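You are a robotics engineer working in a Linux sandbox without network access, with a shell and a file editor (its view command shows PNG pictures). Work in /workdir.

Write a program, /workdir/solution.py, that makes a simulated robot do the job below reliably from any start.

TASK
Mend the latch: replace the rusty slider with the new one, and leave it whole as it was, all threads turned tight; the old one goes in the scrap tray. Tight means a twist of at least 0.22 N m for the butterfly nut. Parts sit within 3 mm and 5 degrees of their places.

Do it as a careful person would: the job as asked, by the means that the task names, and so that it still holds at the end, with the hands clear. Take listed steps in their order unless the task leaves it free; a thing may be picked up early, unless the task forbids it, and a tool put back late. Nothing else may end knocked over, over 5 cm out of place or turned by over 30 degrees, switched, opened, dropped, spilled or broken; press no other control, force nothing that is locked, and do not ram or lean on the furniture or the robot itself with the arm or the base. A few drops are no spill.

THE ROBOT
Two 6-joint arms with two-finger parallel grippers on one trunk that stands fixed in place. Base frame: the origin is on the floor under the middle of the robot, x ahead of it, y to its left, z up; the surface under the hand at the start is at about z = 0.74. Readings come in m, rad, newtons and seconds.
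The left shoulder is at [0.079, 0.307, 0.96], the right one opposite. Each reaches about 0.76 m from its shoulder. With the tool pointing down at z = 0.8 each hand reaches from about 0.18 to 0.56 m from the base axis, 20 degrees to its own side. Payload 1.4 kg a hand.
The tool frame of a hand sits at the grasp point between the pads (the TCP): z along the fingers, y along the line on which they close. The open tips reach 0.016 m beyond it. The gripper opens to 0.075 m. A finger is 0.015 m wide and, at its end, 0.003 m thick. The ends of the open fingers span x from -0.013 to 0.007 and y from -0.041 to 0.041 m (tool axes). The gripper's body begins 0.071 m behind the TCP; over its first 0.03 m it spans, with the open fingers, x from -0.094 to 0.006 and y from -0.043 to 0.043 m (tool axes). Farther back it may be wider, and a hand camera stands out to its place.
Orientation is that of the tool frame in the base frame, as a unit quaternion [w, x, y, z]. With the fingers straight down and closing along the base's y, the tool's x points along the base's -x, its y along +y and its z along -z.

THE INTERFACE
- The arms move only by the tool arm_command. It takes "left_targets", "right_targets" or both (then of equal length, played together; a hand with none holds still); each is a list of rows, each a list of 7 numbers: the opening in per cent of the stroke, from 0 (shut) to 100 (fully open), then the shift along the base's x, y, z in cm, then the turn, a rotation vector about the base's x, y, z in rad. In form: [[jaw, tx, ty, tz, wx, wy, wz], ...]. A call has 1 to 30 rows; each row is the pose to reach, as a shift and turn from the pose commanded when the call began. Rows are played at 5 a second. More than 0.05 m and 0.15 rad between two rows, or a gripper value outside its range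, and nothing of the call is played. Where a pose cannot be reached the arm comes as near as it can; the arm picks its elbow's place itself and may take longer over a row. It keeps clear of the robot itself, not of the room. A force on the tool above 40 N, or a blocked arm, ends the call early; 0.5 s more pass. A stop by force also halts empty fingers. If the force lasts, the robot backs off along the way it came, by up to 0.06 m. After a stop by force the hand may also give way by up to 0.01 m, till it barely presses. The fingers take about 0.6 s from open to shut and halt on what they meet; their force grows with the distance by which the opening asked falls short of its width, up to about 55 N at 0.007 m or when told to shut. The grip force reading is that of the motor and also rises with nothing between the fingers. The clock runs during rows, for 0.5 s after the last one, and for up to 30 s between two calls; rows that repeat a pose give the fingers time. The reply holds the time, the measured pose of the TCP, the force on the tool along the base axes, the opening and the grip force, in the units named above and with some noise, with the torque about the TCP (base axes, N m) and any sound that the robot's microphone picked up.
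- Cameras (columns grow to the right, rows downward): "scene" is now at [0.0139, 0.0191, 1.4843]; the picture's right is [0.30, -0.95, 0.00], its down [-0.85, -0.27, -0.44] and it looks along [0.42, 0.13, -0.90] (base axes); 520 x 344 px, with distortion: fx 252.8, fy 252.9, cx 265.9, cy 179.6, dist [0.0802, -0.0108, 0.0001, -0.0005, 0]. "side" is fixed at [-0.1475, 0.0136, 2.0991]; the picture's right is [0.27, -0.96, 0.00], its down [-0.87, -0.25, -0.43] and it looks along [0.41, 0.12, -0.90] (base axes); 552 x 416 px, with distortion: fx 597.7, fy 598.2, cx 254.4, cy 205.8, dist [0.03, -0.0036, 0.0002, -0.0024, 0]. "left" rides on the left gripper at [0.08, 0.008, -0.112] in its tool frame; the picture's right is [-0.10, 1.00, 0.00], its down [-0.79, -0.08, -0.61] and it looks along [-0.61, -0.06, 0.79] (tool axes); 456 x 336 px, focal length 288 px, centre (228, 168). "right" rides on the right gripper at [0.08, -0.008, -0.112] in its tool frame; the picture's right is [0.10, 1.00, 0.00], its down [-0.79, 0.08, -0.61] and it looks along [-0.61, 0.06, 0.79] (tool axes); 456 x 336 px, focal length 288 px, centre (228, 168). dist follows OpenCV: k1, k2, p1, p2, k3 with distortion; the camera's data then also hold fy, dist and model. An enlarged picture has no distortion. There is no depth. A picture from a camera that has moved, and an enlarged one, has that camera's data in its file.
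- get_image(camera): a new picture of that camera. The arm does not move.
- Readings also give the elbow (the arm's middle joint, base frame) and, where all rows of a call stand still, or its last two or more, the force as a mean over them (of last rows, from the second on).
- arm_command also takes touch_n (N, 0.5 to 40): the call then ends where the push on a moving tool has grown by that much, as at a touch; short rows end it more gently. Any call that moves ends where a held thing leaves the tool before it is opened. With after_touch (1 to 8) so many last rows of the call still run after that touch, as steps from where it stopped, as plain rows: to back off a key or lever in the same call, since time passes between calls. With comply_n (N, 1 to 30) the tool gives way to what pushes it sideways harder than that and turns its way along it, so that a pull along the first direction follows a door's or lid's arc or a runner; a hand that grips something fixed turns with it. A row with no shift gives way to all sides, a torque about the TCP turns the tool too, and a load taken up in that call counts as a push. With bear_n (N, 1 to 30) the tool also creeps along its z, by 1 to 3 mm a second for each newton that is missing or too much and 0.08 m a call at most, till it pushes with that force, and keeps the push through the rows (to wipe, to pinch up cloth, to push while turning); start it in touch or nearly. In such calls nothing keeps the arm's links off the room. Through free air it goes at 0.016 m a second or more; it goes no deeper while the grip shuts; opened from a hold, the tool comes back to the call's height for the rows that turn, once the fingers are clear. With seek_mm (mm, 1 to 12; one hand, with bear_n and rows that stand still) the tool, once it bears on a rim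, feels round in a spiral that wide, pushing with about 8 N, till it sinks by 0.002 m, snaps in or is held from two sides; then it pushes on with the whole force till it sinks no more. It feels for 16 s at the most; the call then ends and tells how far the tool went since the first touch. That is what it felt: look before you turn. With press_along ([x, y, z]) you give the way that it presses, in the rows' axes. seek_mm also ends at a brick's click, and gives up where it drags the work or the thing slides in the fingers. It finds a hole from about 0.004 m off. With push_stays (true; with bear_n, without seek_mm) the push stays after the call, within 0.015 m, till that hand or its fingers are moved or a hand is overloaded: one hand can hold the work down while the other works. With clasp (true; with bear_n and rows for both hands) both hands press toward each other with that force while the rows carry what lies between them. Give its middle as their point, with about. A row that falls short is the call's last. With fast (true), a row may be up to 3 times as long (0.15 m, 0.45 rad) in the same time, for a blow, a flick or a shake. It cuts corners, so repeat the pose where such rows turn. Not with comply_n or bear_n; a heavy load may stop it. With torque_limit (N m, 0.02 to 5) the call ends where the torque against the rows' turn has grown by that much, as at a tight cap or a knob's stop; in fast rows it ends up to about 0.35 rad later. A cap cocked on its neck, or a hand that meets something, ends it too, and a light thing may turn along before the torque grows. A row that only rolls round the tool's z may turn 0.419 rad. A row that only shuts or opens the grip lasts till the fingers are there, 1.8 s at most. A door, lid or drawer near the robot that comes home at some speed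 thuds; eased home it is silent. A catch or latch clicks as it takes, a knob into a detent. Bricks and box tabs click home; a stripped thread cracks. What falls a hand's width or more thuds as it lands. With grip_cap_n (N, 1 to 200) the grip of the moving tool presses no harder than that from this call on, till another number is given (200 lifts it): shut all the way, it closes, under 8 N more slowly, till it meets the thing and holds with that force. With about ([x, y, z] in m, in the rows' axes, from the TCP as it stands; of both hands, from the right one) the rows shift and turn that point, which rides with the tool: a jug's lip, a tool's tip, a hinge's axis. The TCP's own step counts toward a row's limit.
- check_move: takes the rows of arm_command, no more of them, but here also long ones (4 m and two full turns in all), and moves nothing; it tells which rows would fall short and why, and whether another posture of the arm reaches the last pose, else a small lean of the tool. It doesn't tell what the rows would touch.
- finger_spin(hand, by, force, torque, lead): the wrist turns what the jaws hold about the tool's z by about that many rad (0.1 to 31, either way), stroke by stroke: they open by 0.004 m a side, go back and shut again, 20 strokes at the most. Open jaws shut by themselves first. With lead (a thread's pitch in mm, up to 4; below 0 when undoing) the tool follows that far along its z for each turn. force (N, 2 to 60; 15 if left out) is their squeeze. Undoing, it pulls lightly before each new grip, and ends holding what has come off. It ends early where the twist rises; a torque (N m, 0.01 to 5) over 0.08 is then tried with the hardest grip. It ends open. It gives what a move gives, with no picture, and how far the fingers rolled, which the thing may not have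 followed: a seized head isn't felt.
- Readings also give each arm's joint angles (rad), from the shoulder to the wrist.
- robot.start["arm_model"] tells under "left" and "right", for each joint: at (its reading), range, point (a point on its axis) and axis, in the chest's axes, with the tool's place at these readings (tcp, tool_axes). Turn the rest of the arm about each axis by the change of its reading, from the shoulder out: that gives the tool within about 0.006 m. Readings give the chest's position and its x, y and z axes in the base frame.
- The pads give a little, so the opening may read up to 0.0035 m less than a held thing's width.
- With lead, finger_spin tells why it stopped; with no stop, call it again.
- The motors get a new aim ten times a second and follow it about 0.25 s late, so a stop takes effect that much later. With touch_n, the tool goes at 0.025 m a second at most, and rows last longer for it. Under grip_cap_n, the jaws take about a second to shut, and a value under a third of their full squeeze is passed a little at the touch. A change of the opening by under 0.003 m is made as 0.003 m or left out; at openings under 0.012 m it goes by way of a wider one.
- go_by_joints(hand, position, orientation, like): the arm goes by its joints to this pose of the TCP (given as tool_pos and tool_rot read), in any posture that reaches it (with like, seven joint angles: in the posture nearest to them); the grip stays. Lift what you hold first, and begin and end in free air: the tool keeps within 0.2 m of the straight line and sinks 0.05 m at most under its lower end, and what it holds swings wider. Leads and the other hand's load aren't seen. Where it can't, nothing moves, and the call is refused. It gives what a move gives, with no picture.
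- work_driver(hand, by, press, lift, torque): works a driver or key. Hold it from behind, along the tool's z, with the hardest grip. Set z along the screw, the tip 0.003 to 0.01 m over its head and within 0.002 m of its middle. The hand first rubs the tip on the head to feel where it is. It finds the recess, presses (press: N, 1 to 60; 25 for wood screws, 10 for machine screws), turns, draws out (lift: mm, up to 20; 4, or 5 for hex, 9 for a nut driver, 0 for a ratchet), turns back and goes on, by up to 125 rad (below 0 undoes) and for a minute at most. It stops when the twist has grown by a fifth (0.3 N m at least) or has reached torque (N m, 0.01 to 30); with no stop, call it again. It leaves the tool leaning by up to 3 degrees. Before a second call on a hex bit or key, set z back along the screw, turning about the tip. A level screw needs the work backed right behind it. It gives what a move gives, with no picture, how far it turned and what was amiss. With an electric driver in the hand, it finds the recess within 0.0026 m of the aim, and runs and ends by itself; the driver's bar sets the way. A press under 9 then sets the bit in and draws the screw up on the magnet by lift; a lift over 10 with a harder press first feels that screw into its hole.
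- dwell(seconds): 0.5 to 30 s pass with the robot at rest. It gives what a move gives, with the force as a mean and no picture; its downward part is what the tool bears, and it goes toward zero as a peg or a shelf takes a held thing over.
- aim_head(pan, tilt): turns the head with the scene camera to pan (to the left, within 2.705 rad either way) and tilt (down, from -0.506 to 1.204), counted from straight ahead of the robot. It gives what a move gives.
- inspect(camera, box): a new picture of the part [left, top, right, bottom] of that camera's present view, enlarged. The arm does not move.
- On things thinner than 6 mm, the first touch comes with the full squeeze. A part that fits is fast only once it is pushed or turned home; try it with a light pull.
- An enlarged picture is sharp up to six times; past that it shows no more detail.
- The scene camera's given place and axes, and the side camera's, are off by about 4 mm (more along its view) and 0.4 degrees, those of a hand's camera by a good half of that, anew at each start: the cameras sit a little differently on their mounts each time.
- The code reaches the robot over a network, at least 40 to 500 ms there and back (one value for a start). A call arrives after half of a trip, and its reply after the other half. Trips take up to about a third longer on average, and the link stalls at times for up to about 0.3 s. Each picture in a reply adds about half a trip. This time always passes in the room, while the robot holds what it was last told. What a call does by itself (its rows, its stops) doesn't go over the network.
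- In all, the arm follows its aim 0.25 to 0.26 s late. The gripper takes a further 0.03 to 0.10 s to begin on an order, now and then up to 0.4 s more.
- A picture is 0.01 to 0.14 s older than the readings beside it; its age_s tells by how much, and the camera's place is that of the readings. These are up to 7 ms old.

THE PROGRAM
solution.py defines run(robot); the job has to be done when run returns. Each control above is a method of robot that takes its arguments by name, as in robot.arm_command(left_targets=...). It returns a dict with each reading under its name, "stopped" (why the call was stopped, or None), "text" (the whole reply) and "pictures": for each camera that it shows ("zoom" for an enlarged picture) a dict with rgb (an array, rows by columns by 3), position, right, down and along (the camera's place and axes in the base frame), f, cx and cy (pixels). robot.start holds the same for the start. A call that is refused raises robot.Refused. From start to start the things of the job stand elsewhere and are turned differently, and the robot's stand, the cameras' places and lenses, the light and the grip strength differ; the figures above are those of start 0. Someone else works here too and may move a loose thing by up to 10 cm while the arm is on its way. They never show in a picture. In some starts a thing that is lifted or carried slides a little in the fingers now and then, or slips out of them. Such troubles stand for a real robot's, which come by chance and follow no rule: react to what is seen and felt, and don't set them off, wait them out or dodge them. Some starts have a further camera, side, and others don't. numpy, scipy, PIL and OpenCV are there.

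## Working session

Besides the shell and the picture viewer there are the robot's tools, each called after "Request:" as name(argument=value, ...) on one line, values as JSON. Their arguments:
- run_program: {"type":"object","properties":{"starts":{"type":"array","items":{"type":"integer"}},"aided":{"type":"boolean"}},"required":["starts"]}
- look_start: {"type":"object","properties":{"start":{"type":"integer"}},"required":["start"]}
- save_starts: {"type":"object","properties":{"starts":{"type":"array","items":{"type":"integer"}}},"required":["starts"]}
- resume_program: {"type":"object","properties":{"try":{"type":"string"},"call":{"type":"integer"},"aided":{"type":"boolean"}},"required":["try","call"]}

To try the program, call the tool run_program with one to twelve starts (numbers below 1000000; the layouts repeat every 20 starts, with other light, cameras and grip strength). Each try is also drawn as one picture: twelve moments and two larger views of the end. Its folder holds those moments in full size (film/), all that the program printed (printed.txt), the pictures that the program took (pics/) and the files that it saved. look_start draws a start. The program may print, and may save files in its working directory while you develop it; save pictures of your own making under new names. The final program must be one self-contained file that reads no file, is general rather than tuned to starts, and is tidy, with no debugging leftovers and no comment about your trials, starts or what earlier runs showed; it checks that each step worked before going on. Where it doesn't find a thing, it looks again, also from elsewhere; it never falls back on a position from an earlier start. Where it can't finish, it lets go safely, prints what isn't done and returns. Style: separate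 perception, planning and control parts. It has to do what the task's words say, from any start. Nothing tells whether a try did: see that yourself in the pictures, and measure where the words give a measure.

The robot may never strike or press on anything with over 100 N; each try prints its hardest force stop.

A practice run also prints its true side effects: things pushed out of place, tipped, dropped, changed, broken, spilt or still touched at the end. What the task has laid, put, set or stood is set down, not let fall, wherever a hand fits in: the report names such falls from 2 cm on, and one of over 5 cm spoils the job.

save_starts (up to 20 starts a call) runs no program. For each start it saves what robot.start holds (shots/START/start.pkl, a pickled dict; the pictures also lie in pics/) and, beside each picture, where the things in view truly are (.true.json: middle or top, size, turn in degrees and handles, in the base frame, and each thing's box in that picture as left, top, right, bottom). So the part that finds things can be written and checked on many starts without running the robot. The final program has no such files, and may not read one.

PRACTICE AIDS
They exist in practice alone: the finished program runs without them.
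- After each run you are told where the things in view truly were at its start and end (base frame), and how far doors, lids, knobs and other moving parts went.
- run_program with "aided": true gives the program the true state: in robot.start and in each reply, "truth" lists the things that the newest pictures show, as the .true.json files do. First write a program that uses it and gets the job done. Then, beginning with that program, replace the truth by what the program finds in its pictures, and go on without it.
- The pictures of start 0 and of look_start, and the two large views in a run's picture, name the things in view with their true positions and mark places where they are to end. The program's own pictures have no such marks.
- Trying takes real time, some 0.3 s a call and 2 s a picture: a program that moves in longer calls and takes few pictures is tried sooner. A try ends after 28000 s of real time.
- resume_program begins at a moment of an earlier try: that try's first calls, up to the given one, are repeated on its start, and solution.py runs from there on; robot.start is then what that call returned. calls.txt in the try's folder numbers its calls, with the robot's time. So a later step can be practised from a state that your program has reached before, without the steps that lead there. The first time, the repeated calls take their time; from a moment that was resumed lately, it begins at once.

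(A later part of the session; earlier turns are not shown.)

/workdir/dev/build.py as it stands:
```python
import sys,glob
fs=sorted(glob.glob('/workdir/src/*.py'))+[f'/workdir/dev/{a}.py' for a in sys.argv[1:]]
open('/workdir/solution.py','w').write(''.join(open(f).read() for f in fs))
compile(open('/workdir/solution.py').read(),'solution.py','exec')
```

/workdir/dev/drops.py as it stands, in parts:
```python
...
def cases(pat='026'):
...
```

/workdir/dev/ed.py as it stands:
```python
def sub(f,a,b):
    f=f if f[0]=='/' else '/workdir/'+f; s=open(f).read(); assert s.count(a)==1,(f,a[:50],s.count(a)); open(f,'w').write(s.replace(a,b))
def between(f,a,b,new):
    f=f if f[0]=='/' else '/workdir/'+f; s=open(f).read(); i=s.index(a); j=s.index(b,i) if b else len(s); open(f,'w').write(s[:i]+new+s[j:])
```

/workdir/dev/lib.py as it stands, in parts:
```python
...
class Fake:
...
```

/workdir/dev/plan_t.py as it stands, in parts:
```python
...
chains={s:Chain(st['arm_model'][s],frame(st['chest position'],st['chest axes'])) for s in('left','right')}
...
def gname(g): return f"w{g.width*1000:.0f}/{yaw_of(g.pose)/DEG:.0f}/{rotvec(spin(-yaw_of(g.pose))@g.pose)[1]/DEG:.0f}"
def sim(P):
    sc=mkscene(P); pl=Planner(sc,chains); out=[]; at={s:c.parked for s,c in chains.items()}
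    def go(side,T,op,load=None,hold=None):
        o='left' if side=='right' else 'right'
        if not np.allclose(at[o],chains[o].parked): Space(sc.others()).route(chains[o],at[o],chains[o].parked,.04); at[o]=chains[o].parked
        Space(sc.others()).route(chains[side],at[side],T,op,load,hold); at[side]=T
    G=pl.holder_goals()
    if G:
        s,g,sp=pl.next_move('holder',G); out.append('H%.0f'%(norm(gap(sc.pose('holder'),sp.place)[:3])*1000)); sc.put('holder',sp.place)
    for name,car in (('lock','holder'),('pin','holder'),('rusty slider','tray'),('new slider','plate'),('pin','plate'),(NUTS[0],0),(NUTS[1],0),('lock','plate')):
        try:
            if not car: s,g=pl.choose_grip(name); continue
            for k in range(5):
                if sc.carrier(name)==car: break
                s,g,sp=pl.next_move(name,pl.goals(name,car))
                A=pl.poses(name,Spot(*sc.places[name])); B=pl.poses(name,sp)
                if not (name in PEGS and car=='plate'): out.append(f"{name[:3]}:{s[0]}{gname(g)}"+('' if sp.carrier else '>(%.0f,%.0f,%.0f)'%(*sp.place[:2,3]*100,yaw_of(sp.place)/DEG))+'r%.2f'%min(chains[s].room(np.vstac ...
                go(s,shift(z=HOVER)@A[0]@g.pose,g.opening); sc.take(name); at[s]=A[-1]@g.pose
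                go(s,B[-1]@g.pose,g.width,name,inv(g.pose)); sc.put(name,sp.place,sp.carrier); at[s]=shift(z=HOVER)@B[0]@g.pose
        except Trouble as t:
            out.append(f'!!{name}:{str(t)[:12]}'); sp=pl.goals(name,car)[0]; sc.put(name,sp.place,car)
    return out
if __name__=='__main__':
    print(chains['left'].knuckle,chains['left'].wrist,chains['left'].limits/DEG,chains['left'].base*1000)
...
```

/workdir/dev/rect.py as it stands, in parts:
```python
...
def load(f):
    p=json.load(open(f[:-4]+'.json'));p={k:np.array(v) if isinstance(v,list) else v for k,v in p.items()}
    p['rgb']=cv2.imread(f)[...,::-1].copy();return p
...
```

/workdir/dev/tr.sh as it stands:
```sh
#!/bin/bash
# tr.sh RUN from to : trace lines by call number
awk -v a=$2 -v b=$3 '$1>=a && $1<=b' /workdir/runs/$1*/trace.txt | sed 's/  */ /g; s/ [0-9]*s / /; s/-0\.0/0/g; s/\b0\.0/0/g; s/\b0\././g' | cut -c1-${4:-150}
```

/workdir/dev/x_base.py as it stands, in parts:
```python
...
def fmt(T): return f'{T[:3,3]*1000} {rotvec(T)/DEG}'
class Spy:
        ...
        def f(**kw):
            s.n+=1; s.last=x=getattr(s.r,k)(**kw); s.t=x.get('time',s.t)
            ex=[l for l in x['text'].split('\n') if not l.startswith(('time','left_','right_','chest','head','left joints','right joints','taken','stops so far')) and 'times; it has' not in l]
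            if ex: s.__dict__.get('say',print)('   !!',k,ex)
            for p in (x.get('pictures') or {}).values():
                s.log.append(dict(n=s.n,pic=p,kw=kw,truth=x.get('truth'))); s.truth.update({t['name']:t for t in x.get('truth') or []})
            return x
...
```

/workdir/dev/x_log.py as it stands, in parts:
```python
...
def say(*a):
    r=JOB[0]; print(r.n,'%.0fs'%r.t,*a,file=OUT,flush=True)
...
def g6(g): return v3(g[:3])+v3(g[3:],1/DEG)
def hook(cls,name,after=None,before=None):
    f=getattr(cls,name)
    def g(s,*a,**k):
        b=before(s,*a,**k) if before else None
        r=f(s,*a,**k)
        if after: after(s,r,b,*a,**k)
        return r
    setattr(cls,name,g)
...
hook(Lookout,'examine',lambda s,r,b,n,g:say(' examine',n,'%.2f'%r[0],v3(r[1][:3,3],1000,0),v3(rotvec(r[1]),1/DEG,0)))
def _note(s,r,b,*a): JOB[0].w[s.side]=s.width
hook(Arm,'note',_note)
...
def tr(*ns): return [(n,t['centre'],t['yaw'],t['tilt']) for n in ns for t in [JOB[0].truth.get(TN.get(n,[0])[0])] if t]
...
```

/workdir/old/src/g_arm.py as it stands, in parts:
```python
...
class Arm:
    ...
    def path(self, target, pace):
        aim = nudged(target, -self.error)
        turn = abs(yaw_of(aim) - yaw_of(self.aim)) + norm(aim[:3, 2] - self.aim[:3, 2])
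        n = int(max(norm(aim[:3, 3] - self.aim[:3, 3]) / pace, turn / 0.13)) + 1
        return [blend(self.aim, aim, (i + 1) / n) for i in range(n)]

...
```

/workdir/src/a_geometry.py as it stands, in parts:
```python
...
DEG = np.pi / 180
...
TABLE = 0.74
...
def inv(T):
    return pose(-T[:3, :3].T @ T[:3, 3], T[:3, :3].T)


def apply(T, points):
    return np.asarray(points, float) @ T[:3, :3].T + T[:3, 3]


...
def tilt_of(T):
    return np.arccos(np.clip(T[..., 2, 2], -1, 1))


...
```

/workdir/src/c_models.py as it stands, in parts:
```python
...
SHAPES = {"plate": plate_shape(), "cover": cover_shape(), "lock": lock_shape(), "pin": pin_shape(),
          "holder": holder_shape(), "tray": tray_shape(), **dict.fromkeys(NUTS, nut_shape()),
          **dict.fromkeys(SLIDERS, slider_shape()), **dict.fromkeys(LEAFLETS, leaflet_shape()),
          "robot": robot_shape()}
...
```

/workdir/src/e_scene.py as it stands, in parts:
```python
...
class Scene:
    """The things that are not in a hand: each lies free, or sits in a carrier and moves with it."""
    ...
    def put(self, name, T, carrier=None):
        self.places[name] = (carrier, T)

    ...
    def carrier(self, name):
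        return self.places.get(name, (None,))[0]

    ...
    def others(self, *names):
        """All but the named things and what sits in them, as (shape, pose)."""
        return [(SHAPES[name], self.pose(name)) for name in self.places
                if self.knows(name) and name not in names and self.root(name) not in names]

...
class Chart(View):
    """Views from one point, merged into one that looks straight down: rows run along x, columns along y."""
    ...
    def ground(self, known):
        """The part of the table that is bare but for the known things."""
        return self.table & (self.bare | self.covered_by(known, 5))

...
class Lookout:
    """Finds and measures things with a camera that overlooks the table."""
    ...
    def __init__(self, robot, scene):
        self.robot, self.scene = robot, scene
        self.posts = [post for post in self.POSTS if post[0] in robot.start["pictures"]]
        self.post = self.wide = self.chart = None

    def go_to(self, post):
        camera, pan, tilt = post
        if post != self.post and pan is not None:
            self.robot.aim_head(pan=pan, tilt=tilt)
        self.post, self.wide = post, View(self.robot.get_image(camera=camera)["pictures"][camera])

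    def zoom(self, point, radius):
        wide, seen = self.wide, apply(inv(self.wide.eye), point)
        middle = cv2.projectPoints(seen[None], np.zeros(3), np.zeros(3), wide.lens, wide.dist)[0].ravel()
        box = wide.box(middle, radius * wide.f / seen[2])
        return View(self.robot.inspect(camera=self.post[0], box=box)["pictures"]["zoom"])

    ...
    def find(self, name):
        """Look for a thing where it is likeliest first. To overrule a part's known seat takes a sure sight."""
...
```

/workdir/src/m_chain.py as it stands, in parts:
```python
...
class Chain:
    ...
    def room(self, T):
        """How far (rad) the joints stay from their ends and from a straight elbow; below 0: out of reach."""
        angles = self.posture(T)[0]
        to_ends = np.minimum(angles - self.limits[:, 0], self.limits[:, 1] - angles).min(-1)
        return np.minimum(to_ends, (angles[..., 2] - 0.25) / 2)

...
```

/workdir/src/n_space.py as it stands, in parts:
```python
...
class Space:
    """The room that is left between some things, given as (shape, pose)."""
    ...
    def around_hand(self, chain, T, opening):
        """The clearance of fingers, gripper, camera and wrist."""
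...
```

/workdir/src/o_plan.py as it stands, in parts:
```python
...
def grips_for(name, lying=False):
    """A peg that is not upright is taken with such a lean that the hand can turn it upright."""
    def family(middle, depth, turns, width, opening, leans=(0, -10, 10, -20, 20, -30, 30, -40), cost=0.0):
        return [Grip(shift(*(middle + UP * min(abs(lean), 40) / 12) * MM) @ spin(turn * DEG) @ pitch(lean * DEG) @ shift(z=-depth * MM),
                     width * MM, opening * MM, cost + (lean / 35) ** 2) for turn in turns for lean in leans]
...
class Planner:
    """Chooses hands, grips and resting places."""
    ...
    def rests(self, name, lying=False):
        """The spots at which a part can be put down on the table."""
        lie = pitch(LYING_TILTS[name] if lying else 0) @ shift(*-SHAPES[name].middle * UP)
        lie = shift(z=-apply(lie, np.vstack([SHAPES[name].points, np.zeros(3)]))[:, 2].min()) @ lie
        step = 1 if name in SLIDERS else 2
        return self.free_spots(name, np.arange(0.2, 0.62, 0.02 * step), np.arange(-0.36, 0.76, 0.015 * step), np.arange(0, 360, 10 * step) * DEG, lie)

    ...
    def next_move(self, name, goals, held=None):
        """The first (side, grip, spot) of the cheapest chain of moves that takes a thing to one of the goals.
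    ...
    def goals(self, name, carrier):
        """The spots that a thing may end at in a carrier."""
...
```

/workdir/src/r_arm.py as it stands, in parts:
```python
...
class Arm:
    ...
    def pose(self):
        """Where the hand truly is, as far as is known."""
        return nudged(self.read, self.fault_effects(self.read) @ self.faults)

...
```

```bash
cd /workdir/dev; cat > srch.py <<'E'
from plan_t import *
C=pickle.load(open('/tmp/cases.pkl','rb'))
def setup(c):
    sc=Scene(); sc.places=dict(c['places']); fk=Fake.__new__(Fake); fk.L=c['pics']; fk.start={'pictures':{'scene':0}}
    lk=Lookout(fk,sc); lk.go_to(lk.posts[0]); lk.chart=Chart([lk.wide] + [lk.zoom((x, y, TABLE), 0.2) for x in (0.58, 0.32) for y in (-0.18, 0.58, 0.2)]); return lk
Q=[]
_m=Scene.measure
def m(s,*a): f=_m(s,*a); Q.append('%.2f'%f.quality); return f
Scene.measure=m
if __name__=='__main__':
  for k in map(int,sys.argv[1:]) if sys.argv[1:] else range(len(C)):
    c=C[k]; lk=setup(c); n=c['name']; t=time.time(); sc=lk.scene; sc.last[n]=c['T']; Q.clear()
    if not lk.find(n): print(k,n,'NOT FOUND'); continue
    T=sc.pose(n); sc.ground=lk.chart.ground(sc.others()); t1=time.time()-t
    pl=Planner(sc,chains); car={'rusty slider':'tray','new slider':'plate'}.get(n,'holder'); out=[]; at=sc.carrier(n)
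    try:
        while sc.carrier(n)!=car:
            s,g,sp=pl.next_move(n,pl.goals(n,car)); out.append(s[0]+gname(g)+' c%.0f'%(1000*Space(sc.others(n)).around_hand(chains[s],sc.pose(n)@g.pose,g.opening))); sc.put(n,sp.place,sp.carrier)
    except Trouble as e: out.append('!!')
    mid=apply(T,SHAPES[n].middle); print(k,n[:5],at,*Q,(mid-c['t']['centre'])*1000,'tilt %.0f/%d'%(tilt_of(T)/DEG,c['t']['tilt']),*out,'%.0f+%.0fs'%(t1,time.time()-t-t1),flush=True)
E
(python3 srch.py $(seq 0 13) > /tmp/p1 2>&1 & python3 srch.py $(seq 14 26) > /tmp/p2 2>&1; wait); cat /tmp/p1 /tmp/p2
```

```text
0 rusty None 0.26 [-3.9 -5.9 13.5] tilt 13/14 lw6/90/10 c23 10+0s
1 pin None 0.14 0.01 0.06 0.03 [ 1.8 -2.5  0. ] tilt 85/95 lw15/0/-60 c3 9+2s
2 lock None 0.18 0.05 0.08 0.05 [-0.6 -3.   2.2] tilt 78/83 lw24/0/-95 c-2 lw24/0/-55 c19 8+10s
3 new s None 0.27 [ 1.1 -0.9 -0. ] tilt 0/0 lw6/-90/0 c11 lw6/90/0 c30 5+2s
4 rusty None 0.13 [-6.6 10.   4.8] tilt 9/8 lw30/180/-30 c7 14+1s
5 pin None 0.10 0.02 0.06 0.08 [-10.2   5.9   8.8] tilt 35/32 lw15/0/-15 c14 11+1s
6 lock None 0.04 0.09 0.03 0.08 [-4.5 11.2  1.5] tilt 0/0 lw24/0/0 c30 7+0s
7 new s None 0.18 [-4.3 11.1  0. ] tilt 0/0 lw6/90/0 c26 5+1s
8 rusty None 0.27 [-0.5 -1.   1.5] tilt 2/5 lw6/90/0 c30 lw6/-90/-20 c30 12+2s
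9 pin None 0.10 0.01 0.06 0.07 [-0.5  4.4 -1.1] tilt 57/53 lw15/0/-55 c2 5+1s
10 lock None 0.09 0.12 0.06 0.10 [-1.   5.4  1.5] tilt 1/0 lw24/0/-30 c30 5+0s
11 new s None 0.24 [0.1 1.7 0. ] tilt 0/0 lw6/-90/0 c30 lw6/90/0 c30 4+2s
12 rusty None 0.19 [-15.2   6.2  -0.3] tilt 5/5 lw6/90/-40 c6 7+0s
13 pin None 0.06 0.01 0.02 0.02 [-14.9   7.7   0.9] tilt 1/0 lw15/0/0 c19 5+0s
14 lock None 0.08 0.09 0.07 0.08 [-14.6   8.1  -0.6] tilt 93/94 !! 8+1s
15 new s None 0.25 [-13.6  10.6   0. ] tilt 0/0 lw6/90/20 c7 5+1s
16 rusty None 0.20 [-4.5  2.7 14.2] tilt 10/3 rw30/180/-15 c14 10+1s
17 pin holder 0.11 0.76 [1.4 1.3 0.1] tilt 0/0 2+0s
18 lock None 0.06 0.09 0.02 0.06 [ 0.  -0.2  1.5] tilt 1/0 lw24/0/0 c22 7+0s
19 rusty None 0.16 [-12.   -4.7  20.2] tilt 28/23 rw6/90/-10 c23 9+1s
20 pin None 0.07 0.02 0.07 0.06 [ 1.2  1.6 -0.8] tilt 1/0 lw15/0/0 c18 5+0s
21 lock None 0.05 0.11 0.03 0.08 [1.1 0.7 1.5] tilt 0/0 lw24/0/0 c30 5+0s
22 new s None 0.11 [-0.1  0.7  0. ] tilt 0/0 lw6/90/-20 c17 6+1s
23 rusty None 0.12 [ 0.8  2.6 -5.1] tilt 13/14 lw6/90/0 c21 lw6/-90/0 c16 10+1s
24 pin None 0.13 0.00 0.02 0.03 [-0.3 -1.3 -0.1] tilt 77/73 lw15/180/55 c-2 6+58s
25 lock None 0.06 0.11 0.08 0.11 [-2.1 -0.2  0.3] tilt 84/84 lw24/180/85 c3 lw24/0/-55 c19 5+11s
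26 new s None 0.16 [-1.  -1.5  0.6] tilt 9/7 lw6/90/0 c20 7+1s
```

```bash
cd /workdir/dev; cat > t.py <<'E'
from srch import *
for k in (14,24,2):
    c=C[k]; lk=setup(c); n=c['name']; sc=lk.scene; sc.last[n]=c['T']; lk.find(n); T=sc.pose(n); sc.ground=lk.chart.ground(sc.others()); pl=Planner(sc,chains)
    print(k,c['run'],fmt(T),'in plate',apply(inv(sc.pose('plate'))@T,[[0,0,0],[0,0,.04]]).ravel()*1000,len(pl.rests(n,True)))
    sp=Space(sc.others(n))
    print(*['%d:%.0f/%.2f'%(i%25*5-20,1000*sp.around_hand(chains['left'],T@g.pose,g.opening),chains['left'].room(T@g.pose)) for i,g in enumerate(grips_for(n,True)) if chains['left'].room(T@g.pose)>0 and i%2==0])
E
python3 t.py
```

```text
14 026_start65 [289.  311.5 773.1] [-130.9   -2.2  123.3] in plate [ -4.6  -2.5  33.1  -2.7 -42.4  30.7] 1712
65:-19/0.05 75:-14/0.22 85:-13/0.39 95:-13/0.56
24 026_start72 [353.7 336.1 762.3] [ 76.5  46.9 -97.3] in plate [-23.6   4.6  22.3   9.2 -16.3  31.5] 2464
-10:-67/0.15 0:-54/0.26 10:-38/0.41 20:-20/0.56 30:-8/0.62 40:-7/0.52 50:-7/0.41 60:-6/0.31 70:-5/0.20 80:-3/0.09 5:-46/0.28 15:-23/0.46 25:-9/0.55 35:-4/0.56 45:-3/0.60 55:-2/0.67 65:-1/0.75 75:-1/0.85 85:-2/0.80 95:-2/0.73
2 026_start54 [457.2 438.5 747.3] [-53.3  63.9  65.1] in plate [-169.7   90.4    7.3 -208.5   85.5   15.9] 1912
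60:-24/0.11 70:-10/0.28 80:-7/0.40 90:-2/0.50 100:-2/0.57 95:-2/0.04
```

```bash
cd /workdir/dev; cat > t.py <<'E'
from ed import *
f='/workdir/src/o_plan.py'
between(f,'''    height, width, opening = (46''','def opening_at','''    if not lying:
        height, width, opening = (46, 24, 40) if name == "lock" else (31, 15, 32)
        return family((0, 0, height), 7.5, range(0, 360, 15), width, opening)
    return [grip for height, width in ([(43.5, 24), (21, 16)] if name == "lock" else [(28.5, 15)])
            for turn, sign, cost in ((0, -1, 0.0), (180, 1, 3.0))
            for grip in family((0, 0, height), width / 5, [turn], width, width + 10, sign * np.arange(-20, 101, 5), cost)]


''')
E
python3 t.py; (python3 srch.py 14 2 1 9 25 24 > /tmp/p1 2>&1 & python3 mock.py 13 6 14 > /tmp/p2 2>&1; wait); cat /tmp/p1 /tmp/p2; cd ..; python3 dev/build.py x_base x_log
```

```text
14 lock None 0.08 0.09 0.07 0.08 [-14.6   8.1  -0.6] tilt 93/94 lw16/180/95 c-0 lw24/0/-55 c19 7+19s
2 lock None 0.18 0.05 0.08 0.05 [-0.6 -3.   2.2] tilt 78/83 lw16/0/-90 c3 lw24/0/-55 c19 6+17s
1 pin None 0.14 0.01 0.06 0.03 [ 1.8 -2.5  0. ] tilt 85/95 lw15/0/-60 c3 8+2s
9 pin None 0.10 0.01 0.06 0.07 [-0.5  4.4 -1.1] tilt 57/53 lw15/0/-55 c2 6+1s
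25 lock None 0.06 0.11 0.08 0.11 [-2.1 -0.2  0.3] tilt 84/84 lw24/180/85 c3 lw24/0/-55 c19 7+25s
24 pin None 0.13 0.00 0.02 0.03 [-0.3 -1.3 -0.1] tilt 77/73 lw15/180/45 c-2 6+51s
13 hol:lw60/0/-20> loc:lw24/0/10>holder pin:lw15/0/0>holder rus:lw6/90/-40>tray new:lw6/-90/0> new:lw6/90/0>plate pin:lw15/0/0>plate loc:lw24/0/10>plate The latch is mended.
    179 moves 633s cpu 10s
6 loc:lw24/0/-30>holder pin:lw15/0/10>holder rus:lw6/90/-10> rus:rw6/90/0>tray new:rw6/90/0> new:lw6/90/-10>plate pin:lw15/0/10>plate loc:lw24/0/-30>plate The latch is mended.
    187 moves 668s cpu 9s
14 hol:lw60/0/0> loc:lw24/0/0>holder pin:lw15/15/0>holder rus:lw6/90/10>tray new:lw30/0/0> new:lw6/90/0>plate pin:lw15/15/0>plate loc:lw24/0/0>plate hol:lw60/0/0> The latch is mended.
    188 moves 651s cpu 9s
```

```bash
cd /workdir; python3 - <<'E'
import sys; sys.path.insert(0,'dev')
from ed import *
sub('dev/x_log.py',"def _note(","""hook(Lookout,'find_seated',lambda s,r,b,n,c,p:say(' seated',n,c,r,'col%.2f'%COL[0]))
hook(Lookout,'find_fallen',lambda s,r,b,n,near,least:say(' fallen',n,r,fmt(s.scene.pose(n)) if r else '',tr(n)))
hook(Search,'fit',lambda s,r,b,*a:say('  searchfit',s.name,'q%.2f'%r.quality,g6(r.step),'tilt %.0f'%(tilt_of(r.pose)/DEG)))
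COL=[0]; _cs=colour_scores
def colour_scores(*a): r=_cs(*a); COL[0]=r.max(); return r
def _note(""")
E
python3 dev/build.py x_base x_log; python3 -c "import ast;ast.parse(open('solution.py').read())"
```

```text
(no output)
```

Request:
run_program(starts=[80,82,86,88,90,94,98,99,84,87,91,93])

```text
start 80: the program ran to its end; ended at 808 s after 289 calls; force stops 0; side effects: none; picture: runs/027_start80/film.png
truly, at the start (base frame, m): latch plate middle [0.374, 0.243, 0.759], turned -103.0 degrees; slider middle [0.419, -0.013, 0.757], turned 32.0 degrees; latch cover middle [0.365, 0.204, 0.775], turned -103.0 degrees; stop pin middle [0.38, 0.27, 0.765], turned -103.0 degrees; butterfly nut middle [0.314, 0.216, 0.78], turned -103.0 degrees; butterfly nut middle [0.416, 0.192, 0.78], turned -103.0 degrees; cylinder lock middle [0.365, 0.204, 0.776], turned -103.0 degrees; rusty slider middle [0.369, 0.224, 0.775], turned -103.0 degrees; scrap top [0.405, -0.169, 0.744], turned -93.0 degrees; scrap tray middle [0.405, -0.169, 0.752], turned -93.0 degrees; lock holder middle [0.44, 0.53, 0.76], turned -90.0 degrees; radio leaflet middle [0.659, -0.04, 0.873], turned 90.0 degrees; latch leaflet middle [0.618, 0.461, 0.873], turned -91.0 degrees
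truly, at the end (base frame, m): latch plate middle [0.374, 0.243, 0.759], turned -103.0 degrees; slider middle [0.369, 0.224, 0.775], turned -103.0 degrees; latch cover middle [0.365, 0.204, 0.775], turned -103.0 degrees; stop pin middle [0.38, 0.27, 0.765], turned -102.0 degrees; butterfly nut middle [0.314, 0.216, 0.78], turned -130.0 degrees; butterfly nut middle [0.416, 0.192, 0.78], turned -127.0 degrees; cylinder lock middle [0.365, 0.204, 0.776], turned -102.0 degrees; rusty slider middle [0.416, -0.172, 0.761], turned -3.0 degrees; scrap top [0.405, -0.169, 0.744], turned -93.0 degrees; lock holder middle [0.44, 0.529, 0.76], turned -90.0 degrees
The latch is mended.
real 1376s

start 82: the program ran to its end; ended at 781 s after 288 calls; force stops 0; side effects: none; picture: runs/027_start82/film.png
truly, at the start (base frame, m): latch plate middle [0.393, 0.186, 0.759], turned -82.0 degrees; slider middle [0.422, -0.077, 0.757], turned -165.0 degrees; latch cover middle [0.399, 0.146, 0.775], turned -82.0 degrees; stop pin middle [0.389, 0.213, 0.765], turned -82.0 degrees; butterfly nut middle [0.347, 0.138, 0.78], turned -82.0 degrees; butterfly nut middle [0.45, 0.154, 0.78], turned -82.0 degrees; cylinder lock middle [0.399, 0.146, 0.776], turned -82.0 degrees; rusty slider middle [0.396, 0.166, 0.775], turned -82.0 degrees; scrap top [0.367, -0.245, 0.744], turned -88.0 degrees; lock holder middle [0.44, 0.43, 0.76], turned -90.0 degrees; scrap tray middle [0.367, -0.245, 0.752], turned -88.0 degrees; latch leaflet middle [0.636, 0.298, 0.873], turned -90.0 degrees; radio leaflet middle [0.659, -0.14, 0.873], turned 90.0 degrees
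truly, at the end (base frame, m): latch plate middle [0.393, 0.186, 0.759], turned -82.0 degrees; slider middle [0.395, 0.166, 0.775], turned -82.0 degrees; latch cover middle [0.399, 0.146, 0.775], turned -82.0 degrees; stop pin middle [0.389, 0.213, 0.765], turned -81.0 degrees; butterfly nut middle [0.347, 0.138, 0.78], turned -111.0 degrees; butterfly nut middle [0.45, 0.154, 0.78], turned -108.0 degrees; cylinder lock middle [0.399, 0.146, 0.776], turned -82.0 degrees; rusty slider middle [0.362, -0.239, 0.761], turned -177.0 degrees; scrap top [0.367, -0.245, 0.744], turned -88.0 degrees; lock holder middle [0.451, 0.429, 0.76], turned -90.0 degrees
The latch is mended.
real 1328s

start 86: the program ran to its end; ended at 784 s after 311 calls; force stops 0; side effects: none; picture: runs/027_start86/film.png
truly, at the start (base frame, m): latch plate middle [0.468, 0.21, 0.759], turned -101.0 degrees; slider middle [0.522, -0.048, 0.757], turned 25.0 degrees; latch cover middle [0.461, 0.171, 0.775], turned -101.0 degrees; stop pin middle [0.474, 0.238, 0.765], turned -101.0 degrees; butterfly nut middle [0.41, 0.181, 0.78], turned -101.0 degrees; butterfly nut middle [0.512, 0.161, 0.78], turned -101.0 degrees; cylinder lock middle [0.461, 0.171, 0.776], turned -101.0 degrees; rusty slider middle [0.465, 0.19, 0.775], turned -101.0 degrees; scrap top [0.492, -0.224, 0.744], turned -95.0 degrees; lock holder middle [0.54, 0.48, 0.76], turned -90.0 degrees; scrap tray middle [0.492, -0.224, 0.752], turned -95.0 degrees; latch leaflet middle [0.719, 0.423, 0.873], turned -93.0 degrees
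truly, at the end (base frame, m): latch plate middle [0.468, 0.21, 0.759], turned -101.0 degrees; slider middle [0.465, 0.191, 0.775], turned -101.0 degrees; latch cover middle [0.461, 0.171, 0.775], turned -101.0 degrees; stop pin middle [0.474, 0.238, 0.765], turned -101.0 degrees; butterfly nut middle [0.41, 0.181, 0.78], turned -128.0 degrees; butterfly nut middle [0.512, 0.161, 0.78], turned -122.0 degrees; cylinder lock middle [0.461, 0.171, 0.776], turned -100.0 degrees; rusty slider middle [0.5, -0.222, 0.761], turned -5.0 degrees; scrap top [0.492, -0.224, 0.744], turned -95.0 degrees
Trouble in scrapping the rusty slider: the rusty slider is not where it was.
The latch is mended.
real 1327s

start 88: the program ran to its end; ended at 742 s after 284 calls; force stops 0; side effects: none; picture: runs/027_start88/film.png
truly, at the start (base frame, m): latch plate middle [0.466, 0.187, 0.759], turned -76.0 degrees; slider middle [0.469, -0.071, 0.757], turned -166.0 degrees; latch cover middle [0.475, 0.148, 0.775], turned -76.0 degrees; stop pin middle [0.459, 0.214, 0.765], turned -76.0 degrees; butterfly nut middle [0.425, 0.135, 0.78], turned -76.0 degrees; butterfly nut middle [0.526, 0.16, 0.78], turned -76.0 degrees; cylinder lock middle [0.475, 0.148, 0.776], turned -76.0 degrees; rusty slider middle [0.471, 0.167, 0.775], turned -76.0 degrees; scrap top [0.469, -0.212, 0.744], turned -86.0 degrees; scrap tray middle [0.469, -0.212, 0.752], turned -86.0 degrees; lock holder middle [0.54, 0.48, 0.76], turned -90.0 degrees
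truly, at the end (base frame, m): latch plate middle [0.466, 0.187, 0.759], turned -76.0 degrees; slider middle [0.471, 0.167, 0.775], turned -76.0 degrees; latch cover middle [0.475, 0.148, 0.775], turned -76.0 degrees; stop pin middle [0.459, 0.214, 0.765], turned -76.0 degrees; butterfly nut middle [0.425, 0.136, 0.78], turned -100.0 degrees; butterfly nut middle [0.526, 0.161, 0.78], turned -103.0 degrees; cylinder lock middle [0.475, 0.148, 0.776], turned -75.0 degrees; rusty slider middle [0.479, -0.213, 0.761], turned 4.0 degrees; scrap top [0.469, -0.212, 0.744], turned -86.0 degrees
The latch is mended.
real 1201s

start 90: the program ran to its end; ended at 841 s after 317 calls; force stops 0; side effects: none; picture: runs/027_start90/film.png
truly, at the start (base frame, m): latch plate middle [0.286, 0.288, 0.759], turned -106.0 degrees; slider middle [0.288, 0.045, 0.757], turned -22.0 degrees; latch cover middle [0.275, 0.249, 0.775], turned -106.0 degrees; stop pin middle [0.293, 0.315, 0.765], turned -106.0 degrees; butterfly nut middle [0.225, 0.263, 0.78], turned -106.0 degrees; butterfly nut middle [0.325, 0.235, 0.78], turned -106.0 degrees; cylinder lock middle [0.275, 0.249, 0.776], turned -106.0 degrees; rusty slider middle [0.28, 0.268, 0.775], turned -106.0 degrees; scrap top [0.295, -0.141, 0.744], turned -77.0 degrees; scrap tray middle [0.295, -0.141, 0.752], turned -77.0 degrees; latch leaflet middle [0.541, 0.47, 0.873], turned -90.0 degrees; radio leaflet middle [0.559, 0.01, 0.873], turned 90.0 degrees; lock holder middle [0.34, 0.58, 0.76], turned -90.0 degrees
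truly, at the end (base frame, m): latch plate middle [0.286, 0.288, 0.759], turned -106.0 degrees; slider middle [0.28, 0.269, 0.775], turned -106.0 degrees; latch cover middle [0.275, 0.249, 0.775], turned -106.0 degrees; stop pin middle [0.293, 0.315, 0.765], turned -106.0 degrees; butterfly nut middle [0.225, 0.263, 0.78], turned -133.0 degrees; butterfly nut middle [0.325, 0.235, 0.78], turned -132.0 degrees; cylinder lock middle [0.275, 0.249, 0.776], turned -106.0 degrees; rusty slider middle [0.283, -0.136, 0.761], turned -166.0 degrees; scrap top [0.295, -0.142, 0.744], turned -77.0 degrees; lock holder middle [0.34, 0.58, 0.76], turned -90.0 degrees
The latch is mended.
real 1454s

start 94: the program ran to its end; ended at 735 s after 278 calls; force stops 0; side effects: dr rusty is still touched; picture: runs/027_start94/film.png
truly, at the start (base frame, m): latch plate middle [0.317, 0.307, 0.759], turned -108.0 degrees; slider middle [0.325, 0.075, 0.757], turned 6.0 degrees; latch cover middle [0.305, 0.269, 0.775], turned -108.0 degrees; stop pin middle [0.326, 0.333, 0.765], turned -108.0 degrees; butterfly nut middle [0.255, 0.285, 0.78], turned -108.0 degrees; butterfly nut middle [0.354, 0.252, 0.78], turned -108.0 degrees; cylinder lock middle [0.305, 0.269, 0.776], turned -108.0 degrees; rusty slider middle [0.311, 0.288, 0.775], turned -108.0 degrees; scrap top [0.359, -0.141, 0.744], turned -120.0 degrees; lock holder middle [0.39, 0.53, 0.76], turned -90.0 degrees; latch leaflet middle [0.575, 0.419, 0.873], turned -90.0 degrees; scrap tray middle [0.359, -0.141, 0.752], turned -120.0 degrees; radio leaflet middle [0.609, -0.04, 0.873], turned 90.0 degrees
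truly, at the end (base frame, m): latch plate middle [0.317, 0.307, 0.759], turned -108.0 degrees; slider middle [0.325, 0.075, 0.757], turned 6.0 degrees; latch cover middle [0.305, 0.269, 0.775], turned -108.0 degrees; stop pin middle [0.361, 0.563, 0.781], turned 1.0 degrees; butterfly nut middle [0.255, 0.285, 0.78], turned -108.0 degrees; butterfly nut middle [0.354, 0.252, 0.78], turned -108.0 degrees; cylinder lock middle [0.414, 0.562, 0.772], turned 106.0 degrees; rusty slider middle [0.223, 0.482, 0.99], turned -11.0 degrees; scrap top [0.363, -0.162, 0.744], turned -123.0 degrees; lock holder middle [0.386, 0.562, 0.76], turned -90.0 degrees
Trouble in scrapping the rusty slider: something is in the left hand's way.
Trouble in scrapping the rusty slider: the rusty slider does not come to rest where it should.
Trouble in scrapping the rusty slider: the rusty slider does not come to rest where it should.
Trouble in scrapping the rusty slider: the rusty slider does not come to rest where it should.
Trouble in scrapping the rusty slider: the rusty slider does not come to rest where it should.
Trouble in scrapping the rusty slider: the rusty slider does not come to rest where it should.
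Trouble in letting go: the rusty slider does not come to rest where it should.
Trouble in letting go: the rusty slider does not come to rest where it should.
Not done: scrapping the rusty slider, fitting the new slider, fitting the pin, tightening the first nut, tightening the second nut, fitting the lock, putting the holder back, the last look.
real 1155s

start 98: the program ran to its end; ended at 788 s after 305 calls; force stops 0; side effects: none; picture: runs/027_start98/film.png
truly, at the start (base frame, m): latch plate middle [0.434, 0.222, 0.759], turned -95.0 degrees; slider middle [0.432, -0.02, 0.757], turned 27.0 degrees; latch cover middle [0.431, 0.182, 0.775], turned -95.0 degrees; stop pin middle [0.437, 0.25, 0.765], turned -95.0 degrees; butterfly nut middle [0.379, 0.187, 0.78], turned -95.0 degrees; butterfly nut middle [0.483, 0.178, 0.78], turned -95.0 degrees; cylinder lock middle [0.431, 0.182, 0.776], turned -95.0 degrees; rusty slider middle [0.433, 0.202, 0.775], turned -95.0 degrees; scrap top [0.432, -0.231, 0.744], turned -99.0 degrees; scrap tray middle [0.432, -0.231, 0.752], turned -99.0 degrees; lock holder middle [0.49, 0.48, 0.76], turned -90.0 degrees; latch leaflet middle [0.671, 0.364, 0.873], turned -87.0 degrees
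truly, at the end (base frame, m): latch plate middle [0.434, 0.222, 0.759], turned -95.0 degrees; slider middle [0.433, 0.202, 0.775], turned -95.0 degrees; latch cover middle [0.431, 0.182, 0.775], turned -95.0 degrees; stop pin middle [0.437, 0.25, 0.765], turned -95.0 degrees; butterfly nut middle [0.379, 0.187, 0.78], turned -121.0 degrees; butterfly nut middle [0.483, 0.178, 0.78], turned -119.0 degrees; cylinder lock middle [0.431, 0.182, 0.776], turned -93.0 degrees; rusty slider middle [0.42, -0.233, 0.761], turned 172.0 degrees; scrap top [0.432, -0.231, 0.744], turned -99.0 degrees
The latch is mended.
real 1264s

start 99: the program ran to its end; ended at 818 s after 315 calls; force stops 0; side effects: none; picture: runs/027_start99/film.png
truly, at the start (base frame, m): latch plate middle [0.409, 0.266, 0.759], turned -74.0 degrees; slider middle [0.389, 0.008, 0.757], turned -5.0 degrees; latch cover middle [0.42, 0.227, 0.775], turned -74.0 degrees; stop pin middle [0.402, 0.292, 0.765], turned -74.0 degrees; butterfly nut middle [0.37, 0.213, 0.78], turned -74.0 degrees; butterfly nut middle [0.47, 0.241, 0.78], turned -74.0 degrees; cylinder lock middle [0.42, 0.227, 0.776], turned -74.0 degrees; rusty slider middle [0.415, 0.246, 0.775], turned -74.0 degrees; scrap top [0.463, -0.122, 0.744], turned -84.0 degrees; scrap tray middle [0.463, -0.122, 0.752], turned -84.0 degrees; lock holder middle [0.49, 0.58, 0.76], turned -90.0 degrees; latch leaflet middle [0.668, 0.465, 0.873], turned -87.0 degrees
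truly, at the end (base frame, m): latch plate middle [0.41, 0.266, 0.759], turned -74.0 degrees; slider middle [0.415, 0.246, 0.775], turned -74.0 degrees; latch cover middle [0.421, 0.227, 0.775], turned -74.0 degrees; stop pin middle [0.402, 0.292, 0.765], turned -76.0 degrees; butterfly nut middle [0.371, 0.213, 0.78], turned -104.0 degrees; butterfly nut middle [0.471, 0.241, 0.78], turned -98.0 degrees; cylinder lock middle [0.421, 0.227, 0.776], turned -74.0 degrees; rusty slider middle [0.474, -0.116, 0.761], turned 6.0 degrees; scrap top [0.463, -0.122, 0.744], turned -84.0 degrees
The latch is mended.
real 1351s

start 84: the program ran to its end; ended at 779 s after 289 calls; force stops 0; side effects: none; picture: runs/027_start84/film.png
truly, at the start (base frame, m): latch plate middle [0.43, 0.291, 0.759], turned -104.0 degrees; slider middle [0.441, 0.069, 0.757], turned 173.0 degrees; latch cover middle [0.421, 0.252, 0.775], turned -104.0 degrees; stop pin middle [0.437, 0.318, 0.765], turned -104.0 degrees; butterfly nut middle [0.37, 0.265, 0.78], turned -104.0 degrees; butterfly nut middle [0.471, 0.24, 0.78], turned -104.0 degrees; cylinder lock middle [0.421, 0.252, 0.776], turned -104.0 degrees; rusty slider middle [0.425, 0.272, 0.775], turned -104.0 degrees; scrap top [0.434, -0.071, 0.744], turned -68.0 degrees; scrap tray middle [0.434, -0.071, 0.752], turned -68.0 degrees; lock holder middle [0.49, 0.58, 0.76], turned -90.0 degrees; latch leaflet middle [0.664, 0.468, 0.873], turned -90.0 degrees
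truly, at the end (base frame, m): latch plate middle [0.43, 0.291, 0.759], turned -104.0 degrees; slider middle [0.425, 0.272, 0.775], turned -104.0 degrees; latch cover middle [0.421, 0.252, 0.775], turned -104.0 degrees; stop pin middle [0.437, 0.318, 0.765], turned -106.0 degrees; butterfly nut middle [0.37, 0.265, 0.78], turned -130.0 degrees; butterfly nut middle [0.471, 0.24, 0.78], turned -130.0 degrees; cylinder lock middle [0.421, 0.252, 0.776], turned -102.0 degrees; rusty slider middle [0.425, -0.089, 0.761], turned -157.0 degrees; scrap top [0.434, -0.071, 0.744], turned -68.0 degrees
The latch is mended.
real 1356s

start 87: the program ran to its end; ended at 772 s after 311 calls; force stops 0; side effects: none; picture: runs/027_start87/film.png
truly, at the start (base frame, m): latch plate middle [0.376, 0.26, 0.759], turned -88.0 degrees; slider middle [0.321, -0.017, 0.757], turned -14.0 degrees; latch cover middle [0.378, 0.22, 0.775], turned -88.0 degrees; stop pin middle [0.375, 0.288, 0.765], turned -88.0 degrees; butterfly nut middle [0.326, 0.218, 0.78], turned -88.0 degrees; butterfly nut middle [0.43, 0.222, 0.78], turned -88.0 degrees; cylinder lock middle [0.378, 0.22, 0.776], turned -88.0 degrees; rusty slider middle [0.377, 0.24, 0.775], turned -88.0 degrees; scrap top [0.345, -0.134, 0.744], turned -95.0 degrees; scrap tray middle [0.345, -0.134, 0.752], turned -95.0 degrees; lock holder middle [0.39, 0.53, 0.76], turned -90.0 degrees; latch leaflet middle [0.591, 0.42, 0.873], turned -90.0 degrees; radio leaflet middle [0.609, -0.04, 0.873], turned 90.0 degrees
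truly, at the end (base frame, m): latch plate middle [0.376, 0.26, 0.759], turned -88.0 degrees; slider middle [0.377, 0.241, 0.775], turned -88.0 degrees; latch cover middle [0.378, 0.22, 0.775], turned -88.0 degrees; stop pin middle [0.376, 0.288, 0.765], turned -89.0 degrees; butterfly nut middle [0.326, 0.218, 0.78], turned -115.0 degrees; butterfly nut middle [0.43, 0.222, 0.78], turned -116.0 degrees; cylinder lock middle [0.378, 0.22, 0.776], turned -88.0 degrees; rusty slider middle [0.337, -0.149, 0.761], turned 176.0 degrees; scrap top [0.345, -0.134, 0.744], turned -95.0 degrees; lock holder middle [0.39, 0.529, 0.76], turned -90.0 degrees
Trouble in fitting the new slider: the left arm stopped: stopped in row 11 (left hand): the held thing left the tool; the commanded pose is now the measured one.
The latch is mended.
real 1377s

start 91: the program ran to its end; ended at 680 s after 260 calls; force stops 0; side effects: none; picture: runs/027_start91/film.png
truly, at the start (base frame, m): latch plate middle [0.359, 0.343, 0.759], turned -92.0 degrees; slider middle [0.366, 0.068, 0.757], turned -174.0 degrees; latch cover middle [0.358, 0.303, 0.775], turned -92.0 degrees; stop pin middle [0.36, 0.371, 0.765], turned -92.0 degrees; butterfly nut middle [0.306, 0.305, 0.78], turned -92.0 degrees; butterfly nut middle [0.41, 0.301, 0.78], turned -92.0 degrees; cylinder lock middle [0.358, 0.303, 0.776], turned -92.0 degrees; rusty slider middle [0.358, 0.323, 0.775], turned -92.0 degrees; scrap top [0.377, -0.056, 0.744], turned -88.0 degrees; scrap tray middle [0.377, -0.056, 0.752], turned -88.0 degrees; lock holder middle [0.44, 0.63, 0.76], turned -90.0 degrees; radio leaflet middle [0.659, 0.06, 0.873], turned 90.0 degrees
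truly, at the end (base frame, m): latch plate middle [0.359, 0.343, 0.759], turned -92.0 degrees; slider middle [0.358, 0.323, 0.775], turned -92.0 degrees; latch cover middle [0.358, 0.303, 0.775], turned -92.0 degrees; stop pin middle [0.36, 0.371, 0.765], turned -94.0 degrees; butterfly nut middle [0.306, 0.305, 0.78], turned -121.0 degrees; butterfly nut middle [0.41, 0.301, 0.78], turned -112.0 degrees; cylinder lock middle [0.358, 0.303, 0.776], turned -91.0 degrees; rusty slider middle [0.369, -0.059, 0.761], turned -169.0 degrees; scrap top [0.377, -0.056, 0.744], turned -88.0 degrees; lock holder middle [0.439, 0.628, 0.76], turned -89.0 degrees
The latch is mended.
real 1182s

start 93: the program ran to its end; ended at 807 s after 286 calls; force stops 0; side effects: none; picture: runs/027_start93/film.png
truly, at the start (base frame, m): latch plate middle [0.354, 0.337, 0.759], turned -95.0 degrees; slider middle [0.361, 0.096, 0.757], turned 18.0 degrees; latch cover middle [0.351, 0.297, 0.775], turned -95.0 degrees; stop pin middle [0.356, 0.365, 0.765], turned -95.0 degrees; butterfly nut middle [0.299, 0.302, 0.78], turned -95.0 degrees; butterfly nut middle [0.402, 0.293, 0.78], turned -95.0 degrees; cylinder lock middle [0.351, 0.297, 0.776], turned -95.0 degrees; rusty slider middle [0.352, 0.317, 0.775], turned -95.0 degrees; scrap top [0.409, -0.117, 0.744], turned -72.0 degrees; scrap tray middle [0.409, -0.117, 0.752], turned -72.0 degrees; lock holder middle [0.44, 0.58, 0.76], turned -90.0 degrees; radio leaflet middle [0.659, 0.01, 0.873], turned 90.0 degrees; latch leaflet middle [0.623, 0.521, 0.873], turned -94.0 degrees
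truly, at the end (base frame, m): latch plate middle [0.354, 0.337, 0.759], turned -95.0 degrees; slider middle [0.352, 0.317, 0.775], turned -95.0 degrees; latch cover middle [0.351, 0.297, 0.775], turned -95.0 degrees; stop pin middle [0.356, 0.365, 0.766], turned -95.0 degrees; butterfly nut middle [0.299, 0.302, 0.78], turned -124.0 degrees; butterfly nut middle [0.402, 0.293, 0.78], turned -121.0 degrees; cylinder lock middle [0.351, 0.297, 0.776], turned -94.0 degrees; rusty slider middle [0.402, -0.122, 0.761], turned -163.0 degrees; scrap top [0.409, -0.117, 0.744], turned -72.0 degrees; lock holder middle [0.433, 0.605, 0.76], turned -90.0 degrees
The latch is mended.
real 1297s
```

```bash
cd /workdir; cp -r src old/src_027; grep -n "MOVE rusty" runs/027_start94/trace.txt | head -3; dev/tr.sh 027_start94 100 165 130 | grep -v -E "examine|find_seated|shove"
```

```text
76:87 213s MOVE rusty slider left w6/90/10 tray [-5 1 4] 172
116:130 307s MOVE rusty slider left w6/90/11 tray [5 -1 4] -8
143:160 381s MOVE rusty slider left w6/90/14 tray [5 -1 4] -8
100 slide z31 off [-8.2 -8.5 4.3][-2.6 1.3 -.4] F [-1 -1 1] w6.6
101 fit locate plate q0.51 w0.48 n471 [.6 2.6 0][.7 .7 .4]
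104 travel left [260 -104 807] off [2.0 -2.1 9.6][-.9 -.8 -.2] trim [1.5 .1 .5][.1 -.3 0]
105 fit in_fingers rusty slider q0.51 w0.51 n322 [-.2 .2 -1.3][.6 -1.2 .2]
106 fit locate tray q0.58 w0.53 n383 [-5.1 -9.5 -11.4][.7 2.5 .1]
107 settle z48 off [4.4 -2.7 2.2][-.8 -.9 0] F [0 0 -3] w6.6
108 settle z48 off [2.0 -3.9 2.7][-.6 -.8 -.1] F [0 1 -2] w6.6
109 settle z48 off [2.4 -3.1 2.7][-.8 -.4 -.1] F [-0 -2 -2] w6.6
109 TROUBLE something is in the left hand's way
109 SURVEY
109 FREE_HANDS
114 travel left [98 517 990] off [2.6 5.8 -2.4][.5 -.4 .2] trim [0 0 0][0 0 0]
127 fit measure rusty slider q0.31 w0.16 n320 [1.6 -.7 -.1][0 0 0]
127 seated new slider plate False col0.94
129 fit measure lock q0.75 w0.67 n154 [1.0 -.7 .6][.2 .3 0]
129 seated lock holder True col1.00
130 fit measure pin q0.72 w0.65 n46 [-.2 .2 1.1][0 0 0]
130 seated pin holder True col1.00
130 MOVE rusty slider left w6/90/11 tray [5 -1 4] -8
133 travel left [261 -104 808] off [4.0 -1.6 4.3][-.9 -1.1 -.2] trim [0 0 0][0 0 0]
134 fit in_fingers rusty slider q0.50 w0.49 n323 [-1.3 .1 -.5][.1 -3.1 0]
135 fit locate tray q0.63 w0.60 n332 [-.5 1.7 -1.8][.4 .3 .1]
136 settle z48 off [3.0 -4.1 4.7][-1.1 -.9 -.1] F [0 1 -2] w6.6
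137 settle z48 off [5.2 -5.7 3.1][-1.4 -1.1 -.2] F [0 -1 -2] w6.6
138 settle z48 off [2.2 -2.8 2.1][-1.2 -.8 -.1] F [-2 2 -2] w6.6
139 set_down z14 off [6.5 -13.5 27.8][-4.3 -.7 -.5] F [0 2 8] w6.6
139 TROUBLE the rusty slider does not come to rest where it should
139 SURVEY
139 FREE_HANDS
144 travel left [98 517 990] off [-3.2 10.0 -6.6][1.5 .9 .3] trim [-6.0 6.0 -6.0][1.2 1.2 .2]
157 fit measure rusty slider q0.31 w0.16 n320 [1.6 -.7 -.1][0 0 0]
157 seated new slider plate False col0.94
159 fit measure lock q0.75 w0.67 n154 [1.0 -.7 .6][.2 .3 0]
159 seated lock holder True col1.00
160 fit measure pin q0.73 w0.65 n46 [-.2 .2 1.0][0 0 0]
160 seated pin holder True col1.00
160 MOVE rusty slider left w6/90/14 tray [5 -1 4] -8
163 travel left [263 -106 808] off [-.2 4.5 -2.0][.5 .4 .1] trim [-6.0 6.0 -6.0][1.2 1.2 .2]
164 fit in_fingers rusty slider q0.51 w0.50 n321 [.8 -.1 .3][.1 -.2 -.1]
165 fit locate tray q0.60 w0.55 n302 [-1.1 -1.3 2.2][-.5 0 -.7]
```

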